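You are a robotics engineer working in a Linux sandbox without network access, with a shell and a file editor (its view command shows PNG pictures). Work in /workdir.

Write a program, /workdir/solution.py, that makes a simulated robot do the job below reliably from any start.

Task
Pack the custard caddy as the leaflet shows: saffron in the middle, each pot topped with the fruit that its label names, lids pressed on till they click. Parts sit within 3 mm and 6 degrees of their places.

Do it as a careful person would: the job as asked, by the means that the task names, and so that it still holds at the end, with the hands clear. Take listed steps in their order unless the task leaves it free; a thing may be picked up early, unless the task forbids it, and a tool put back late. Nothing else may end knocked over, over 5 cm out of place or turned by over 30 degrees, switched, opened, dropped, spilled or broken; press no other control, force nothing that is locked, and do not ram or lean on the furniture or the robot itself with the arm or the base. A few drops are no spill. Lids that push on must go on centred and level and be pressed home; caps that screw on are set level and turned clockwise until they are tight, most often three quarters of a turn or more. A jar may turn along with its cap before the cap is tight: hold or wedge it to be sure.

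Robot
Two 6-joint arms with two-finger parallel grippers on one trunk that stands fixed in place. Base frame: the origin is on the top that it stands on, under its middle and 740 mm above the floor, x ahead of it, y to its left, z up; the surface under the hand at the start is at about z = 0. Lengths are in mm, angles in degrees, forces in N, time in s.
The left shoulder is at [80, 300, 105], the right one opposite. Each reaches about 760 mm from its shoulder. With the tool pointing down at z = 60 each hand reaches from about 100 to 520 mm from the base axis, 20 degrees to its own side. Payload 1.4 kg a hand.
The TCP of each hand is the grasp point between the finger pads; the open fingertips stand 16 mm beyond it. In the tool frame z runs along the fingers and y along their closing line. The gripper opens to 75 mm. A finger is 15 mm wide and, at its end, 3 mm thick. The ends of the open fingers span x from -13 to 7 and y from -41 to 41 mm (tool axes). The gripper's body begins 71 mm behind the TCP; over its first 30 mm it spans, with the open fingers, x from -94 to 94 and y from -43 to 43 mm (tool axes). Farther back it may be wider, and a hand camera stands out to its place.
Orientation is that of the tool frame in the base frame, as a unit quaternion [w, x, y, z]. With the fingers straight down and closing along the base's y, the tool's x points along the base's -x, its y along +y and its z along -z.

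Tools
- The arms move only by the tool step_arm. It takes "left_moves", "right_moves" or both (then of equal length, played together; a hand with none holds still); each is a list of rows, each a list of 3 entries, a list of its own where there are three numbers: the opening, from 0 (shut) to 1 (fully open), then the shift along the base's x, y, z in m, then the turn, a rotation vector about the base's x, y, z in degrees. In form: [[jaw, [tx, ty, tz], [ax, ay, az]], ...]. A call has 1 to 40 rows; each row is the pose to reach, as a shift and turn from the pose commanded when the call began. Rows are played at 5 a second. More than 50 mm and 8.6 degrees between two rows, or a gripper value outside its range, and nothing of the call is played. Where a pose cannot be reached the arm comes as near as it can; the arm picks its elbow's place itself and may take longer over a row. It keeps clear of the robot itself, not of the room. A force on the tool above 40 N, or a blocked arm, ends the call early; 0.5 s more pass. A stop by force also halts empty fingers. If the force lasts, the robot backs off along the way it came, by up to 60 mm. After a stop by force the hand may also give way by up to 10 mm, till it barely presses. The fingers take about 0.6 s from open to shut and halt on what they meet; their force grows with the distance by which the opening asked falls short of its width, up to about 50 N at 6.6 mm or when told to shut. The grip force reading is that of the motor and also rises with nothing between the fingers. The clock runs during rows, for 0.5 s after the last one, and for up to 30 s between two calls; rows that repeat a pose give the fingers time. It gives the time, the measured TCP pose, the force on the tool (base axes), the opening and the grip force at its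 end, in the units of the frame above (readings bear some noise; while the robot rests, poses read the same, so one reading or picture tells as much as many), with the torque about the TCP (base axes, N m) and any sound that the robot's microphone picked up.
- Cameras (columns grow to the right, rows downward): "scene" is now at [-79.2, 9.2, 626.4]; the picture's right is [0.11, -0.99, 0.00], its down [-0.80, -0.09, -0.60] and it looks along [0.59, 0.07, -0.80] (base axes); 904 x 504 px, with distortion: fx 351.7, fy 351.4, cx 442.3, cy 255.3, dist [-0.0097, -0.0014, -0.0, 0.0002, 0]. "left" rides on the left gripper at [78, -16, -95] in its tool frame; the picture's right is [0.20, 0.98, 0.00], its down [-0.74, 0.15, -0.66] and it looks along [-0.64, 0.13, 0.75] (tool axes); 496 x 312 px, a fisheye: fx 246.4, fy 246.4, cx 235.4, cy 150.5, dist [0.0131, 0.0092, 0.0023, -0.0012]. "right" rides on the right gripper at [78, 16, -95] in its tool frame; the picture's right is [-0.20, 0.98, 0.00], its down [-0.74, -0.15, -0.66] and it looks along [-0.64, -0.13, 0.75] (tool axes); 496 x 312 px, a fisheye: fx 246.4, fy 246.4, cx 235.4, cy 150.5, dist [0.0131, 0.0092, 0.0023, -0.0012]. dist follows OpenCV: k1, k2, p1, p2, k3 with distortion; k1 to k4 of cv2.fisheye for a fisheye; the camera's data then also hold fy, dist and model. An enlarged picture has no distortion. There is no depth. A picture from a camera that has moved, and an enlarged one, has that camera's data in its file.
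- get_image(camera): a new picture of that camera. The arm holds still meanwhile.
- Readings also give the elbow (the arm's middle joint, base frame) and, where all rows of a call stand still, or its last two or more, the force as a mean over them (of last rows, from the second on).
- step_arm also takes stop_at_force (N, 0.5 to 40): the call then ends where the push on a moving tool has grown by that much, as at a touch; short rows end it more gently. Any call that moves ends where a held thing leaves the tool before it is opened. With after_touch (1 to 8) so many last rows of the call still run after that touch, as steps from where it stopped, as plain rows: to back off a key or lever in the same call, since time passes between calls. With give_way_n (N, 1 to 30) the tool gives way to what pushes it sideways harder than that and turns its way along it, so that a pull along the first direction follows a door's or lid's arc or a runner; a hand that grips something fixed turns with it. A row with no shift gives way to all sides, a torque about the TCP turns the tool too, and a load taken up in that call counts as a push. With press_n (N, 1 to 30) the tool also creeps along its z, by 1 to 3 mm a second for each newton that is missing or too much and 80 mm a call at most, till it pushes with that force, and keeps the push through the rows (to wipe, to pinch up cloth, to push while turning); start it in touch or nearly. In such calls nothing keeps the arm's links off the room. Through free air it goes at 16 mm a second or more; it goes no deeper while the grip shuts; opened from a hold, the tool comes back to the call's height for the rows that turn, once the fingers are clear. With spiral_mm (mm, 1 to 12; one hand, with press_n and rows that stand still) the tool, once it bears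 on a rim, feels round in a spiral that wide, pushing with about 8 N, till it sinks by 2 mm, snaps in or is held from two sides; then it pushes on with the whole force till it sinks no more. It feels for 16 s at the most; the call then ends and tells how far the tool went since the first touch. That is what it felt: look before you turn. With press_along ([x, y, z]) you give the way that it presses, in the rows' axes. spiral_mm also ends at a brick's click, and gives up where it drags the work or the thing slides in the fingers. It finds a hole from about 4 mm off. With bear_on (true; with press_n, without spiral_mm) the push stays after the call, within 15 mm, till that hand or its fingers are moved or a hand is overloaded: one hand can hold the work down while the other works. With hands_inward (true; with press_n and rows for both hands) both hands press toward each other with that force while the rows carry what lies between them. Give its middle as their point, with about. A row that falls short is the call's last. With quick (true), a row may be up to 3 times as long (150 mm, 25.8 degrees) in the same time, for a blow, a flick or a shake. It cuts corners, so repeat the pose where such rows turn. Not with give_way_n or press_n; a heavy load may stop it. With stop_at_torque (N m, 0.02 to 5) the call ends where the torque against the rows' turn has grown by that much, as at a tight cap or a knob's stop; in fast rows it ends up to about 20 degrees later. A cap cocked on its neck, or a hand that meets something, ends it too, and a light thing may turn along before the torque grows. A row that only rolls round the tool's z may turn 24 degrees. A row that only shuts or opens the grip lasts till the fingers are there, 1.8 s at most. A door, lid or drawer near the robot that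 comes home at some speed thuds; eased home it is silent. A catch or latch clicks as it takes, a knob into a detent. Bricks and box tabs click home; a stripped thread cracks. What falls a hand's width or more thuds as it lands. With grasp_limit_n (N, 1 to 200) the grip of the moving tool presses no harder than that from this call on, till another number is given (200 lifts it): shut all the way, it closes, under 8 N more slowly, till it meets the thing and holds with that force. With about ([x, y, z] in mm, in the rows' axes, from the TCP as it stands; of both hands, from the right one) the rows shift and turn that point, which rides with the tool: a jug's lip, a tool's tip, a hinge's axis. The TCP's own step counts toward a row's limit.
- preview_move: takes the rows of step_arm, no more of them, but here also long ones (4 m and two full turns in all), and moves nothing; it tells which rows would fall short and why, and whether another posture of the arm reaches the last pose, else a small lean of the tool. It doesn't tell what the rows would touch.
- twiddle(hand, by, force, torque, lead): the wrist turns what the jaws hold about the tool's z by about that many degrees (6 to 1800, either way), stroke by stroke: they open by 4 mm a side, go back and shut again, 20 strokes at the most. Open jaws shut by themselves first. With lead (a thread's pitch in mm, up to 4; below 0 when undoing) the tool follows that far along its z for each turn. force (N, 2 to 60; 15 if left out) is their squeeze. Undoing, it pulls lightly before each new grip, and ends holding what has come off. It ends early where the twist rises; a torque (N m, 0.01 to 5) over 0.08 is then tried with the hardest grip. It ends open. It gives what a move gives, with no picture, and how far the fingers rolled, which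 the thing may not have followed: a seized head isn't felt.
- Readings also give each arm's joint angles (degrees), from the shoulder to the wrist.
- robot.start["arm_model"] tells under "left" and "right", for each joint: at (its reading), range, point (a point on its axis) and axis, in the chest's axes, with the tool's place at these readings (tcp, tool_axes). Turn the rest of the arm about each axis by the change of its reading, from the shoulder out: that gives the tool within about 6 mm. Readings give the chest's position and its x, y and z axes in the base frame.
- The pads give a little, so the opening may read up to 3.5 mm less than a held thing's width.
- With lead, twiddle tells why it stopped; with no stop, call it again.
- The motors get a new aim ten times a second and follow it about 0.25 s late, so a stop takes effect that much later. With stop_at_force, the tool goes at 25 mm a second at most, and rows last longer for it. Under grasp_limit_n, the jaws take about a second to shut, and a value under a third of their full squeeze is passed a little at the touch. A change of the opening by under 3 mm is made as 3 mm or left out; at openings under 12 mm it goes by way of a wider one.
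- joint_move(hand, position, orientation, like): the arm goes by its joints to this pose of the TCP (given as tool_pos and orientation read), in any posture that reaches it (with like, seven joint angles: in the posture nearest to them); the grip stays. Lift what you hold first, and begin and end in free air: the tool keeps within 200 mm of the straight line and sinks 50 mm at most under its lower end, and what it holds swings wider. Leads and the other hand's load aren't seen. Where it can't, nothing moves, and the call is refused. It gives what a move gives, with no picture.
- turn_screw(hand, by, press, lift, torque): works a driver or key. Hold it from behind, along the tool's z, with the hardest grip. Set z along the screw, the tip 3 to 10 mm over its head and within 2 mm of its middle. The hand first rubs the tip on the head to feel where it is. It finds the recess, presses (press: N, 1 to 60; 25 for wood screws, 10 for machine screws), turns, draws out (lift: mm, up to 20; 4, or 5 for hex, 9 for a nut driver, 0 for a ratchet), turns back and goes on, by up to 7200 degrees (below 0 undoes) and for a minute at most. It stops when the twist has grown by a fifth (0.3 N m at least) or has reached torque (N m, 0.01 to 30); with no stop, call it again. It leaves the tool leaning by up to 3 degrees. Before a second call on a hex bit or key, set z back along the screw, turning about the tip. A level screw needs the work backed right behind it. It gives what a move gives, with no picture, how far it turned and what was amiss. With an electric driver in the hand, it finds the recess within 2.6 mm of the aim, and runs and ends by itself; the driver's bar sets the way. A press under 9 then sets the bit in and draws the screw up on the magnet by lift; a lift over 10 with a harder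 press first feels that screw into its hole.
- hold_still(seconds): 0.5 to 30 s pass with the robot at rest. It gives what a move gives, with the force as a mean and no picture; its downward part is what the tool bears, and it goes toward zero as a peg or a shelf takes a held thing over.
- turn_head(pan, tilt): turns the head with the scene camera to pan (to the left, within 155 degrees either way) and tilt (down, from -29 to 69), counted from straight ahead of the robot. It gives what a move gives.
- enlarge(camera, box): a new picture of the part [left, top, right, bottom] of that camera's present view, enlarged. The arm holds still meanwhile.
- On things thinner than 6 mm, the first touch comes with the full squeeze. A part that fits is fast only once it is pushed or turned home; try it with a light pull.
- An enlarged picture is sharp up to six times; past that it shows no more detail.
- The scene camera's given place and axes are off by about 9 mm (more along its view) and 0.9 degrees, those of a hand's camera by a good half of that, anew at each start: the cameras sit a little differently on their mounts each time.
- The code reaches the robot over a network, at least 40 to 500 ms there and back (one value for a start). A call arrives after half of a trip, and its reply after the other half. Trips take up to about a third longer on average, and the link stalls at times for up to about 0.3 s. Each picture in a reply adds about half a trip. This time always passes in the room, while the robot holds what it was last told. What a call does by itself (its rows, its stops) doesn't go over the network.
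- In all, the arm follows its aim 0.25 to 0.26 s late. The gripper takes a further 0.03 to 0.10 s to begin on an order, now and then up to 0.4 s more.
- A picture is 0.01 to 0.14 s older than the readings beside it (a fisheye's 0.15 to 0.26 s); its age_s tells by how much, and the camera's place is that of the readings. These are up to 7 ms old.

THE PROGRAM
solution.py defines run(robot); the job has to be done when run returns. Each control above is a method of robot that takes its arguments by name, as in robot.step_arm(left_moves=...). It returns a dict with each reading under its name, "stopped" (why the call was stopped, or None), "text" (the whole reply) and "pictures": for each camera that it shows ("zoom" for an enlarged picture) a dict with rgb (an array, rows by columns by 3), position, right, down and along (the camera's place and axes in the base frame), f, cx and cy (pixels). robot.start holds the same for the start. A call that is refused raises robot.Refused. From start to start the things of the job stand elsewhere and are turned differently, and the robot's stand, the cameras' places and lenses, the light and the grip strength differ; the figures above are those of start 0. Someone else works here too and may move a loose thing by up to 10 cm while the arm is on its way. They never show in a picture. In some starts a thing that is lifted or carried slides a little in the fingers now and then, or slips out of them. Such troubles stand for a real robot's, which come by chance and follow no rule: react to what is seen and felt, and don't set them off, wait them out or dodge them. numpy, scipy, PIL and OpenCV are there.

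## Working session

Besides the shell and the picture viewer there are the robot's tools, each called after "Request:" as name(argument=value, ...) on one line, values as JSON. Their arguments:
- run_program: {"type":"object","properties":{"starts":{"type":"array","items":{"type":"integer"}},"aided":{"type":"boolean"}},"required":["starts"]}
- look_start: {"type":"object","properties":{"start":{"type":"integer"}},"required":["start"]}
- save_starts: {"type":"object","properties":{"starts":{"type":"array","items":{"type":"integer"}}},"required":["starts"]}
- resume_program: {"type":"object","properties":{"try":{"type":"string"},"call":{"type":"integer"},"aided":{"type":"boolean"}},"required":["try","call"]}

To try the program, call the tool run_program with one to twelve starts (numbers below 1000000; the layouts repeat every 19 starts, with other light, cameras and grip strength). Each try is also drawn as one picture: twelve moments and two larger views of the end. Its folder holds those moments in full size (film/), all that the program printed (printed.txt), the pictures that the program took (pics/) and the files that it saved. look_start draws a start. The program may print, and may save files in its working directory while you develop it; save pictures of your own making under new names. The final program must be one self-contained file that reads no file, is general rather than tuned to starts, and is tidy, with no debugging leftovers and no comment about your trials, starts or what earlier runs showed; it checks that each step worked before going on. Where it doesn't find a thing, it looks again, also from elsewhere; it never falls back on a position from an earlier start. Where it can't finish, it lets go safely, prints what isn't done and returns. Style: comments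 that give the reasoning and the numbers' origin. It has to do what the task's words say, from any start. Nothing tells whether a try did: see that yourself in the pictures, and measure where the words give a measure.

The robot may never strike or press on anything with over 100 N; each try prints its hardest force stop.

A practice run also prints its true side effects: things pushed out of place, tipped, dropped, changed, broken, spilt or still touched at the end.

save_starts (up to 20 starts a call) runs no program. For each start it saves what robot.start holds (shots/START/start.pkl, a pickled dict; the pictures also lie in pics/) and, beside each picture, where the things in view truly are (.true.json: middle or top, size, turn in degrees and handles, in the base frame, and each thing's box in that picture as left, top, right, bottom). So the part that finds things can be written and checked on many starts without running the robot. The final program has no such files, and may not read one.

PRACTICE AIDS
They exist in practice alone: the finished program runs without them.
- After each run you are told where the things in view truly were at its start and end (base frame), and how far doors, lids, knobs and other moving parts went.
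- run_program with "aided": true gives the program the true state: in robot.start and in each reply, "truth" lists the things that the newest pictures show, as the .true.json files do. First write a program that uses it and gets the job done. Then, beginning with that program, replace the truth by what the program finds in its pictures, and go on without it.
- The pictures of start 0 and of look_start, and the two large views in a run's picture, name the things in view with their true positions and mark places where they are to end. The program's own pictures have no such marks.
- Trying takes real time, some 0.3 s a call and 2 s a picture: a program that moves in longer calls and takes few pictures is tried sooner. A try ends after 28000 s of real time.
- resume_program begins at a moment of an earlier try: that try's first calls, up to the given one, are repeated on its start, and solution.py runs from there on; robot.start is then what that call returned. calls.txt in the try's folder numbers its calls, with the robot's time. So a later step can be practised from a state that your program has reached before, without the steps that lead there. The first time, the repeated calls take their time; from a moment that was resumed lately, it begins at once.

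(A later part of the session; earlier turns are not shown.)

```bash
cd /workdir && wc -l src/*.py && ls dev runs | head -120
```

```text
    8 src/00_head.py
   99 src/10_geometry.py
  136 src/20_kinematics.py
  286 src/30_edges.py
   65 src/35_solids.py
  179 src/40_shapes.py
  152 src/50_robot.py
   66 src/60_room.py
  253 src/70_survey.py
  124 src/80_plan.py
  271 src/90_job.py
 1639 total
dev:
__pycache__
bundle.py
c1.py
cad1.py
cad2.py
cad3.py
cal0.py
d.py
eng0.py
fing0.py
fing1.py
fing2.py
hough.py
kin0.py
kin1.py
lib0.py
mont.py
rec.py
rect.py
rp.py
sh1.py
sh2.py
sh3.py
sh4.py
sol.py
sv.py
sv2.py
sv3.py
sv4.py
sv5.py
t1.py
trace.py
v1.py
v2.py

runs:
002_start0
004_start13
005_start0
006_start0
006_start8
007_start0
008_start0
009_start0
010_start0
011_start11
012_start100
012_start101
012_start102
012_start103
012_start104
012_start95
012_start96
012_start97
012_start98
012_start99
013_start105
013_start106
013_start107
013_start108
013_start109
013_start110
013_start111
013_start112
013_start113
014_start0
015_start0
015_start1
015_start2
015_start3
015_start5
015_start7
```

```bash
cd /workdir && cat src/00_head.py src/10_geometry.py src/20_kinematics.py
```

```text
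"""Pack the custard caddy."""
import cv2
import numpy as np
from scipy.ndimage import gaussian_filter1d
from scipy.optimize import least_squares
from scipy.spatial import ConvexHull
from scipy.spatial.transform import Rotation


# ---------------------------------------------------------------------------
# Geometry. Lengths are in mm and angles in radians; a pose is a 4 x 4 matrix.
# Most helpers also take stacks of poses.
# ---------------------------------------------------------------------------

DEG = np.pi / 180
X, Y, UP = np.eye(3)


class Trouble(Exception):
    """A step didn't work; the message says which."""


def norm(v):
    return np.linalg.norm(v, axis=-1)


def unit(v):
    return v / (norm(v)[..., None] + 1e-12)


def rot(turn):
    turn = np.asarray(turn, float)
    return Rotation.from_rotvec(turn.reshape(-1, 3)).as_matrix().reshape(turn.shape + (3,))


def rot_about(axis, angle):
    return rot(np.asarray(angle, float)[..., None] * axis)


def turn_of(R):
    return Rotation.from_matrix(R.reshape(-1, 3, 3)).as_rotvec().reshape(R.shape[:-1])


def pose(R=np.eye(3), p=(0, 0, 0)):
    R, p = np.asarray(R, float), np.asarray(p, float)
    T = np.zeros(np.broadcast_shapes(R.shape[:-2], p.shape[:-1]) + (4, 4))
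    T[..., :3, :3], T[..., :3, 3], T[..., 3, 3] = R, p, 1
    return T


def inv(T):
    R = np.swapaxes(T[..., :3, :3], -1, -2)
    return pose(R, -(R @ T[..., :3, 3:])[..., 0])


def place_of(T, points):
    """Points (n x 3, or one) of frame T in the frame that T is given in."""
    points = np.asarray(points, float)
    if points.ndim == 1:
        return T[..., :3, :3] @ points + T[..., :3, 3]
    return points @ np.swapaxes(T[..., :3, :3], -1, -2) + T[..., None, :3, 3]


def shifted(T, shift):
    return pose(T[..., :3, :3], T[..., :3, 3] + shift)


def moved(T, step):
    """T shifted by step[:3] and turned about its own origin by step[3:], in outer axes."""
    return pose(rot(step[..., 3:]) @ T[..., :3, :3], T[..., :3, 3] + step[..., :3])


def step_between(A, B):
    """The step that moves A onto B."""
    turn = turn_of(B[..., :3, :3] @ np.swapaxes(A[..., :3, :3], -1, -2))
    return np.concatenate([B[..., :3, 3] - A[..., :3, 3], turn], -1)


def standing(x, y, z, yaw=0.0):
    return pose(rot_about(UP, yaw), np.stack(np.broadcast_arrays(x, y, z), -1))


def tilt_of(T):
    return np.arccos(np.clip(T[..., 2, 2], -1, 1))


def yaw_of(T):
    return np.arctan2(T[..., 1, 0], T[..., 0, 0])


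def least_turn(a, b):
    """The smallest rotation that takes direction a to direction b."""
    axis = np.cross(a, b)
    if norm(axis) < 1e-9 and a @ b < 0:
        return rot(np.pi * unit(np.cross(a, X if abs(a[0]) < 0.9 else Y)))
    return rot(unit(axis) * np.arctan2(norm(axis), a @ b))


def tool_axes(heading, lean):
    """Fingers down and closing level, their tips swung by `lean` toward `heading`."""
    return rot_about(UP, heading) @ rot_about(Y, -np.asarray(lean)) @ np.diag([-1.0, 1.0, -1.0])


def grid(*axes):
    """All combinations of the given values, one flat array for each axis."""
    return [a.ravel() for a in np.meshgrid(*axes, indexing="ij")]


# ---------------------------------------------------------------------------
# Kinematics. The numbers are robot.start["arm_model"] turned to the posture
# with the upper arm upright and the forearm and tool level, counted from the
# foot of the first axis. The dummy third joint is left out.
# ---------------------------------------------------------------------------

FOOT = {"left": np.array([60.0, 300, 0]), "right": np.array([60.0, -300, 0])}
JOINT_AT = np.array([[0, 0, 64], [20, 0, 105], [20, 0, 369], [265, 0, 429],
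                     [339.1, 0, 429], [339.1, 0, 429]])
JOINT_AXIS = np.array([UP, Y, Y, Y, UP, X])
TOOL_AT_ZERO = pose([[0, 0, 1], [0, 1, 0], [-1, 0, 0]], [505.4, 0, 385])
WRIST_IN_TOOL = place_of(inv(TOOL_AT_ZERO), JOINT_AT[5])
UPPER_ARM, FOREARM, WRIST_LINK = 264.0, np.hypot(245, 60), 74.1
ELBOW_STRAIGHT = -np.arctan2(245, 60)
# The joints' ranges, less a few degrees for corrections; the elbow stays 14 degrees from straight.
JOINT_LOW = np.array([-140, -80, -62, -84, -80, -112]) * DEG
JOINT_HIGH = np.array([140, 110, 78, 84, 80, 112]) * DEG
# Rough link weights (N) and centres; they only shape the sag, whose size is calibrated.
LINK_WEIGHT = [0, 14.4, 9.6, 4.6, 3.9, 5.9]
LINK_CENTRE = np.array([[0, 0, 80], [20, 0, 237], [142, 0, 399], [302, 0, 429],
                        [339, 0, 429], [405, 0, 429]])


def link_poses(q):
    """How each of the six links has moved from the zero posture."""
    T, links = np.eye(4), []
    for k in range(6):
        R = rot_about(JOINT_AXIS[k], q[..., k])
        T = T @ pose(R, JOINT_AT[k] - R @ JOINT_AT[k])
        links.append(T)
    return links


def forward(q):
    return link_poses(q)[5] @ TOOL_AT_ZERO


def inverse(T):
    """Joint angles (elbow up) for tool poses. Too far away gives a straight elbow."""
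    wrist = place_of(T, WRIST_IN_TOOL)
    yaw = np.arctan2(wrist[..., 1], wrist[..., 0])
    R = rot_about(UP, -yaw) @ T[..., :3, :3] @ TOOL_AT_ZERO[:3, :3].T
    pitch = np.arctan2(-R[..., 2, 0], R[..., 0, 0])
    pitch = np.where(pitch < -np.pi / 2, pitch + 2 * np.pi, pitch)
    out = norm(wrist[..., :2]) - WRIST_LINK * np.cos(pitch) - JOINT_AT[1, 0]
    up = wrist[..., 2] + WRIST_LINK * np.sin(pitch) - JOINT_AT[1, 2]
    bend = np.arccos(np.clip((out ** 2 + up ** 2 - UPPER_ARM ** 2 - FOREARM ** 2)
                             / (2 * UPPER_ARM * FOREARM), -1, 1))
    shoulder = np.arctan2(out, up) - np.arctan2(FOREARM * np.sin(bend),
                                                UPPER_ARM + FOREARM * np.cos(bend))
    elbow = bend + ELBOW_STRAIGHT
    return np.stack([yaw, shoulder, elbow, pitch - shoulder - elbow,
                     np.arcsin(np.clip(R[..., 1, 0], -1, 1)),
                     np.arctan2(-R[..., 1, 2], R[..., 1, 1])], -1)


def gravity_torques(q):
    """The torque (N m) of the arm's own weight about each joint."""
    links = link_poses(q)
    moment, weight, torques = 0.0, 0.0, []
    for k in range(5, -1, -1):
        moment = moment + LINK_WEIGHT[k] * place_of(links[k], LINK_CENTRE[k])
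        weight += LINK_WEIGHT[k]
        lever = moment - weight * place_of(links[k], JOINT_AT[k])
        torques.append(np.sum(np.cross(lever, -UP) * (links[k][..., :3, :3] @ JOINT_AXIS[k]), -1))
    return np.stack(torques[::-1], -1) / 1000


class ArmModel:
    """Turns the motors' readings into the true tool pose, and back.

    The errors are a misplaced camera (6 numbers), the joints' zeros (6), their sag under
    load (6) and a misplaced foot (6). Before any picture each is taken to lie within SPREAD
    of USUAL: the sizes that the robot's description gives, and a sag of some tenths of a
    degree per N m in the small wrist motors.
    """

    USUAL = np.r_[np.zeros(12), np.array([0, 0.03, 0.05, 0.3, 0.3, 0]) * DEG, np.zeros(6)]
    SPREAD = np.r_[[6.0] * 3, [0.5 * DEG] * 3, np.array([1.5, 0.7, 0.8, 2.5, 1.5, 1.8]) * DEG,
                   np.array([0.01, 0.03, 0.06, 0.15, 0.15, 0.01]) * DEG,
                   [12.0, 12.0, 4.0], np.array([0.6, 0.8, 1.2]) * DEG]

    def __init__(self, side, given_mount, errors=USUAL):
        self.side, self.given_mount, self.errors = side, given_mount, errors
        self.mount = moved(given_mount, errors[:6])
        self.given_foot = pose(p=FOOT[side])
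        self.foot = moved(self.given_foot, errors[18:])

    def bend(self, q):
        return self.errors[6:12] + self.errors[12:18] * gravity_torques(q)

    def joints_read(self, reading):
        return inverse(inv(self.given_foot) @ reading)

    def reading_at(self, q):
        return self.given_foot @ forward(q)

    def tool_at(self, q):
        return self.foot @ forward(q + self.bend(q))

    def joints_for(self, tool):
        """The readings of the joints that put the tool truly at this pose."""
        q = inverse(inv(self.foot) @ tool)
        return q - self.bend(q - self.errors[6:12])

    def slack(self, tool):
        """How far the joints stay from their limits there; negative if out of reach."""
        q = self.joints_for(tool)
        room = np.minimum(q - JOINT_LOW, JOINT_HIGH - q).min(-1)
        bent = inverse(inv(self.foot) @ tool)[..., 2] > ELBOW_STRAIGHT + 10 * DEG
        return np.where(bent, room, -1.0)

    def calibrated(self, sightings, fingers):
        """The model that best explains (joint readings, true camera pose) pairs.

        `fingers` is the Fit of the tool in the camera's picture, if there is one. A pose is
        trusted to 0.5 mm and 0.15 degrees: the rounding of the readings and the joints' play.
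        """
        q = np.array([s[0] for s in sightings])
        seen = np.array([s[1] for s in sightings])
        noise = np.r_[[0.5] * 3, [0.15 * DEG] * 3]

        def trial(z):
            return ArmModel(self.side, self.given_mount, self.USUAL + z * self.SPREAD)

        def misfit(z):
            model = trial(z)
            parts = [z, (step_between(seen, model.tool_at(q) @ model.mount) / noise).ravel()]
            if fingers is not None:
                parts.append(fingers.weight @ step_between(fingers.pose, inv(model.mount)))
            return np.concatenate(parts)

        start = (self.errors - self.USUAL) / self.SPREAD
        return trial(least_squares(misfit, start, loss="soft_l1", f_scale=2.0).x)
```

```bash
cd /workdir && cat src/30_edges.py src/35_solids.py
```

```text
# ---------------------------------------------------------------------------
# Fitting shapes to pictures. A shape lists samples of the edges that it shows
# to an eye, one a row: the point, the direction along the edge, a direction
# across it, and the change of colour expected on crossing that way. A colour
# is three logarithms: of the brightness, of red over green and of green over
# blue. Differences of these don't depend on the light or the colour cast.
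# ---------------------------------------------------------------------------

POINT, ALONG, ACROSS, CHANGE = slice(0, 3), slice(3, 6), slice(6, 9), slice(9, 12)


def brighter(size):
    return [size, 0, 0]


def any_change(size):
    """An edge of about this contrast, which may go either way."""
    return [size, np.nan, np.nan]


def edge_rows(points, along, across, change):
    return np.hstack([np.broadcast_to(np.asarray(a, float), points.shape)
                      for a in (points, along, across, change)])


def line(a, b, across, count, change):
    a, b = np.asarray(a, float), np.asarray(b, float)
    share = (np.arange(count)[:, None] + 1) / (count + 1)
    return edge_rows(a + share * (b - a), unit(b - a), across, change)


def rectangle(x0, x1, y0, y1, z, spacing, change):
    nx, ny = max(2, round((x1 - x0) / spacing)), max(2, round((y1 - y0) / spacing))
    return np.vstack([line((x0, y0, z), (x1, y0, z), -Y, nx, change),
                      line((x0, y1, z), (x1, y1, z), Y, nx, change),
                      line((x0, y0, z), (x0, y1, z), -X, ny, change),
                      line((x1, y0, z), (x1, y1, z), X, ny, change)])


def arc(radius, z, change, eye=X, span=(0, 180), count=48, centre=(0, 0)):
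    """The part of a level circle that lies `span` degrees either way from the eye's side."""
    angle = (np.arange(count) + 0.5) * 360 / count - 180
    angle = angle[(abs(angle) >= span[0]) & (abs(angle) <= span[1])] * DEG
    angle = angle + np.arctan2(eye[1], eye[0])
    out = np.stack([np.cos(angle), np.sin(angle), 0 * angle], 1)
    return edge_rows(radius * out + [centre[0], centre[1], z], np.cross(UP, out), out, change)


class Convex:
    """The hull of some points, its faces coloured by `paint(centres, normals)`.

    Colours count against the white of the table and the boards. The edges that show
    are the outline, and the creases between faces of unlike colour.
    """

    def __init__(self, cloud, paint, count):
        hull = ConvexHull(cloud)
        self.cloud, self.count, self.planes = cloud[hull.vertices], count, hull.equations
        a, b, c = cloud[hull.simplices.T]
        self.centres, self.areas = (a + b + c) / 3, norm(np.cross(b - a, c - a)) / 2
        self.colours = np.broadcast_to(paint(self.centres, self.planes[:, :3]), self.centres.shape)
        face, corner = np.nonzero(hull.neighbors > np.arange(len(self.planes))[:, None])
        self.faces = np.stack([face, hull.neighbors[face, corner]], 1)
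        self.starts = cloud[hull.simplices[face, (corner + 1) % 3]]
        self.spans = cloud[hull.simplices[face, (corner + 2) % 3]] - self.starts
        self.crease = norm(np.diff(self.colours[self.faces], axis=1)[:, 0]) > 0.15

    def edges(self, eye):
        facing = (self.planes @ np.r_[eye, 1] > 0)[self.faces]
        shown = np.flatnonzero((facing[:, 0] != facing[:, 1]) | (facing[:, 0] & self.crease))
        ends = np.cumsum(norm(np.cross(self.spans[shown], unit(self.starts[shown] - eye))))
        at = (np.arange(self.count) + 0.5) * ends[-1] / self.count
        pick = np.searchsorted(ends, at)
        k = shown[pick]
        share = (ends[pick] - at) / np.diff(ends, prepend=0)[pick]
        points = self.starts[k] + share[:, None] * self.spans[k]
        near, far = np.where(facing[k, :1], self.faces[k], self.faces[k, ::-1]).T
        across = unit(np.cross(self.spans[k], points - eye))
        across *= np.sign(np.sum(across * (points - self.centres[near]), 1))[:, None]
        change = facing[k].all(1)[:, None] * self.colours[far] - self.colours[near]
        return edge_rows(points, unit(np.cross(across, points - eye)), across, change)


class View:
    """An enlarged picture (these have no distortion) and the pose of its camera."""

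    def __init__(self, picture, camera):
        self.rgb = np.asarray(picture["rgb"])
        self.f, self.centre = picture["f"], np.array([picture["cx"], picture["cy"]])
        self.size = np.array(self.rgb.shape[1::-1])
        self.camera = camera
        self.hidden = np.zeros(self.rgb.shape[:2], np.uint8)
        self._colours = {}

    @property
    def eye(self):
        return self.camera[:3, 3]

    def colours(self, blur):
        """The smoothed picture's colours; 8 is added to quieten the grain in the dark."""
        if blur not in self._colours:
            rgb = cv2.GaussianBlur(self.rgb.astype(np.float32), (0, 0), blur) + 8
            log = np.log(rgb)
            self._colours[blur] = np.dstack([np.log(cv2.cvtColor(rgb, cv2.COLOR_RGB2GRAY)), log[..., :2] - log[..., 1:]])
        return self._colours[blur]

    def depth(self, points):
        return (points - self.eye) @ self.camera[:3, 2]

    def project(self, points):
        local = (points - self.eye) @ self.camera[:3, :3]
        return self.centre + self.f * local[..., :2] / np.maximum(local[..., 2:], 1.0)

    def ray(self, pixel):
        flat = (np.asarray(pixel, float) - self.centre) / self.f
        return unit(flat @ self.camera[:3, :2].T + self.camera[:3, 2])

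    def point_at_height(self, pixel, z):
        ray = self.ray(pixel)
        return self.eye + ray * (z - self.eye[2]) / np.minimum(ray[..., 2:], -1e-3)

    def shows(self, pixels):
        inside = np.all((pixels > 2) & (pixels < self.size - 3), -1)
        at = np.clip(np.rint(pixels), 0, self.size - 1).astype(int)
        return inside & (self.hidden[at[..., 1], at[..., 0]] == 0)

    def paint(self, mask, points, margin=0.0):
        """Fills the silhouette of convex points, widened by `margin` mm, in a mask."""
        points = points[self.depth(points) > 15]
        if len(points) >= 3:
            hull = cv2.convexHull(np.clip(self.project(points), -9000, 9000).astype(np.int32))
            cv2.fillConvexPoly(mask, hull, 1)
            width = round(2 * margin * self.f / self.depth(points).mean())
            if width > 1:
                cv2.polylines(mask, [hull], True, 1, min(width, 200))
        return mask

    def hide(self, points, margin=0.0):
        self.paint(self.hidden, points, margin)


class Crossings:
    """For one shape in one view: how much of an edge there is along each sample's normal."""

    def __init__(self, shape, T, view, basis, reach):
        rows = shape.edges(place_of(inv(T), view.eye))
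        self.expected = len(rows)
        rows = rows[view.shows(view.project(place_of(T, rows[:, POINT])))]
        self.view, self.points = view, rows[:, POINT]
        points = place_of(T, self.points)
        self.pixels = view.project(points)
        along = unit(view.project(points + 0.05 * rows[:, ALONG] @ T[:3, :3].T) - self.pixels)
        across = view.project(points + 0.05 * rows[:, ACROSS] @ T[:3, :3].T) - self.pixels
        self.normal = along @ np.array([[0.0, 1], [-1, 0]])
        self.normal *= np.sign(np.sum(self.normal * across, 1))[:, None]
        self.slopes = self.slopes_at(T, basis)
        # Sample no finer than the shape's own detail, so that big soft edges look sharp.
        self.pixels_per_mm = view.f / max(view.depth(T[:3, 3]), 40.0)
        self.pitch = float(np.clip(np.round(2 * shape.detail * self.pixels_per_mm) / 2, 1, 4))
        wanted = reach * self.pixels_per_mm if reach else 2.5 * norm(self.slopes).max(initial=0)
        self.half = int(np.clip(wanted / self.pitch, 3, 90))
        self.strength = self.measure(along, rows[:, CHANGE]) if len(rows) else np.zeros((0, 2 * self.half + 1))

    def offsets_at(self, T):
        moved_to = self.view.project(place_of(T, self.points))
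        return np.sum((moved_to - self.pixels) * self.normal, -1)

    def slopes_at(self, T, basis):
        return ((self.offsets_at(moved(T, 1e-3 * basis.T)) - self.offsets_at(T)) / 1e-3).T

    def measure(self, along, change):
        steps = np.arange(-self.half - 3, self.half + 4)[:, None] * self.pitch
        colours = 0.0
        for side in (-1.5, 0.0, 1.5):
            at = self.pixels[:, None] + steps * self.normal[:, None] + side * self.pitch * along[:, None]
            colours = colours + cv2.remap(self.view.colours(0.7 * self.pitch), at.astype(np.float32), None,
                                          cv2.INTER_LINEAR, borderMode=cv2.BORDER_REPLICATE) / 3
        # Brightness is sharp: half of a change falls within one sample either side. The cameras
        # smear hue, so that is compared three samples either side.
        light, hue = colours[:, 4:-2, 0] - colours[:, 2:-4, 0], colours[:, 6:, 1:] - colours[:, :-6, 1:]
        wanted_light, wanted_hue = change[:, :1], np.nan_to_num(change[:, 1:])
        by_light = light / (0.5 * wanted_light + 1e-6)
        by_light = np.where(np.isnan(change[:, 1:2]), abs(by_light), np.maximum(by_light, 0))
        # Where the hue changes it decides, for a shadow can reverse the brightness; that only sharpens.
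        like = np.einsum("nsc,nc->ns", hue, unit(wanted_hue))
        unlike = np.sqrt(np.maximum(norm(hue) ** 2 - like ** 2, 0))
        by_hue = np.clip((like - 0.5 * unlike) / (0.6 * norm(wanted_hue)[:, None] + 1e-6), 0, 1.5)
        by_hue *= 0.8 + 0.5 * np.sqrt(abs(light) / (0.5 * abs(wanted_light) + 0.1))
        return np.where(norm(wanted_hue)[:, None] > 0.2, by_hue, by_light)

    def nearest(self, width):
        """The best edge within about `width` samples of each sample: offset (px) and strength."""
        s, k = self.strength, np.arange(len(self.strength))
        peak = (s[:, 1:-1] >= s[:, :-2]) & (s[:, 1:-1] > s[:, 2:])
        near = np.exp(-0.5 * (np.arange(1 - self.half, self.half) / width) ** 2)
        j = np.argmax(np.tanh(s[:, 1:-1]) * peak * near, 1) + 1
        left, top, right = s[k, j - 1], s[k, j], s[k, j + 1]
        fine = np.clip(0.5 * (left - right) / np.minimum(left - 2 * top + right, -1e-9), -0.5, 0.5)
        return (j - self.half + fine) * self.pitch, top * peak[k, j - 1]


class Fit:
    """A fitted pose, the share of the edges in view that were found, and the share in view.

    `weight` times a step from the pose gives that step in standard deviations.
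    """

    def __init__(self, T, score=0.0, shown=0.0, weight=np.zeros((6, 6))):
        self.pose, self.score, self.shown, self.weight = T, score, shown, weight


def freedom(shift, turn=0.0, axes=np.eye(3), lever=(0, 0, 0)):
    """Columns: the steps of one standard deviation that a fit may make.

    Shifts (mm) and turns (degrees) count along `axes`; the turns are about the point that
    lies at `lever` from the shape's origin.
    """
    shifts = (axes * np.broadcast_to(shift, 3)).T
    turns = (axes * np.broadcast_to(turn, 3) * DEG).T
    steps = np.vstack([np.hstack([shifts, 0 * shifts]),
                       np.hstack([np.cross(lever, turns), turns])])
    return steps[norm(steps) > 0].T


def search(shape, T, views, basis, rng):
    """Random search, coarse to fine, for the step that lays most samples on edges."""
    crossings = [Crossings(shape, T, view, basis, None) for view in views]
    count = basis.shape[1]
    mean, spread = np.zeros(count), np.eye(count)
    for share in (0.12, 0.08, 0.05, 0.03, 0.02):
        trials = mean + rng.standard_normal((700, count)) @ spread.T
        trials[0] = mean
        total, samples = np.zeros(len(trials)), 1
        for c in crossings:
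            blur = max(0.8, share * c.half / 2.5)
            strength = gaussian_filter1d(np.tanh(c.strength ** 2), blur, axis=1) * max(1.0, blur)
            strength[:, [0, -1]] = 0
            at = np.clip(np.rint(trials @ c.slopes.T / c.pitch).astype(int) + c.half, 0, 2 * c.half)
            total += strength[np.arange(len(strength)), at].sum(1)
            samples += len(strength)
        best = trials[np.argsort(0.004 * np.sum(trials ** 2, 1) - total / samples)[:24]]
        mean = best[:5].mean(0)
        spread = np.linalg.cholesky((best - mean).T @ (best - mean) / 20 + 1e-4 * np.eye(count))
    return moved(T, basis @ mean)


def refine(shape, T, views, basis, prior):
    """Gauss-Newton on the nearest edges, in ever narrower windows, held gently to `prior`."""
    unbasis = np.linalg.pinv(basis)
    for width in (4.0, 2.5, 1.5, 1.0, 1.0):
        crossings = [Crossings(shape, T, view, basis, 3 * width * shape.detail + 1e-3) for view in views]
        found = [c.nearest(width) for c in crossings]
        slopes = np.vstack([c.slopes / c.pitch for c in crossings])
        offset = np.concatenate([f[0] / c.pitch for f, c in zip(found, crossings)])
        trust = np.tanh(np.concatenate([f[1] for f in found]) ** 2)
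        drift, z = unbasis @ step_between(prior, T), np.zeros(basis.shape[1])
        for _ in range(4):
            # Neighbouring samples err alike, so each is given an error of a whole sample.
            weights = trust / (1 + ((offset - slopes @ z) / (0.5 * width)) ** 2)
            z = np.linalg.solve(slopes.T @ (weights[:, None] * slopes) + np.eye(len(z)),
                                slopes.T @ (weights * offset) - drift)
        T = moved(T, basis @ z)
    hits = trust * np.exp(-0.5 * (offset - slopes @ z) ** 2)
    values, vectors = np.linalg.eigh(slopes.T @ (weights[:, None] * slopes))
    return Fit(T, hits.sum() / max(len(hits), 12), len(hits) / sum(c.expected for c in crossings),
               (vectors * np.sqrt(np.maximum(values, 0))).T @ unbasis)


def fit(shape, guesses, views, leeway, tries=1):
    """The best Fit of a shape in these views, from one or more guesses at its pose.

    `leeway` is a freedom, or a function that gives the freedom for a guess.
    """
    rng, best = np.random.default_rng(0), None
    for guess in np.reshape(guesses, (-1, 4, 4)):
        basis = leeway(guess) if callable(leeway) else leeway
        for _ in range(tries):
            T = guess
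            for share in (1.0, 0.4):
                T = search(shape, T, views, share * basis, rng)
            result = refine(shape, T, views, basis, guess)
            if best is None or result.score * result.shown > best.score * best.shown:
                best = result
    return best



# ---------------------------------------------------------------------------
# Solids, for keeping clear of things and for knowing what hides what.
# ---------------------------------------------------------------------------

def ring(radius, z, count=24):
    angle = np.arange(count) * 2 * np.pi / count
    return np.stack([radius * np.cos(angle), radius * np.sin(angle), z + 0 * angle], 1)


def turned(*profile, count=48):
    """Points on a body of revolution, from (radius, z) pairs."""
    return np.vstack([ring(radius, z, count) for radius, z in profile])


def block(low, high, spacing):
    """Points all over the surface of a box."""
    axes = [np.linspace(a, b, 1 + int(np.ceil((b - a) / spacing))) for a, b in zip(low, high)]
    points = np.stack(grid(*axes), 1)
    return points[np.any((points == low) | (points == high), 1)]


class Prism:
    """An upright box, or with `rounded` a cylinder, between two corners."""

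    def __init__(self, low, high, rounded=False):
        low, high = np.array(low, float), np.array(high, float)
        self.middle, self.half = (low + high) / 2, (high - low) / 2
        self.radius = self.half[:2].min() if rounded else 0.0
        self.core = self.half[:2] - self.radius
        corners = np.stack(grid([-1, 1], [-1, 1], [-1, 1]), 1) * np.r_[self.core, self.half[2]]
        self.cloud = np.unique((self.middle + corners[:, None] + ring(self.radius, 0, 16)).reshape(-1, 3), axis=0)

    def distance(self, points):
        """Signed distance from the surface, negative inside."""
        offset = abs(points - self.middle)
        flat = offset[..., :2] - self.core
        side = norm(np.maximum(flat, 0)) + np.minimum(flat.max(-1), 0) - self.radius
        end = offset[..., 2] - self.half[2]
        return np.hypot(np.maximum(side, 0), np.maximum(end, 0)) + np.minimum(np.maximum(side, end), 0)


def cylinder(radius, low, high):
    return Prism((-radius, -radius, low), (radius, radius, high), rounded=True)


# A finger's sections as measured in the hand's pictures: z, back x, front x, thickness.
FINGER = np.array([[16.5, -7, 6, 3], [3, -18, 6.5, 5], [-12, -31, 7, 7.5], [-35, -52, 8, 17], [-60, -70, 11, 28]])
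# The gripper's body lies behind the fingers; the wrist's motors follow it up to 270 mm from the TCP.
BODY = np.vstack([block((-94, -45, -180), (12, 45, -71), 28), block((-84, -40, -270), (-4, 40, -215), 45)])
CAMERA_CASE = block((-15, -15, -28), (15, 15, 4), 16)


def finger_points(opening):
    points = []
    for z in (16.5, 10, 3, -4, -12, -23, -35, -48, -60):
        back, front, thickness = (np.interp(-z, -FINGER[:, 0], column) for column in FINGER[:, 1:].T)
        x, y, side = grid(np.linspace(back, front, 2 + int((front - back) / 12)), [0, thickness], [-1, 1])
        points.append(np.stack([x, side * (opening / 2 + y), z + 0 * x], 1))
    return np.vstack(points)


def hand_points(opening, mount):
    return np.vstack([finger_points(opening), BODY, place_of(mount, CAMERA_CASE)])
```

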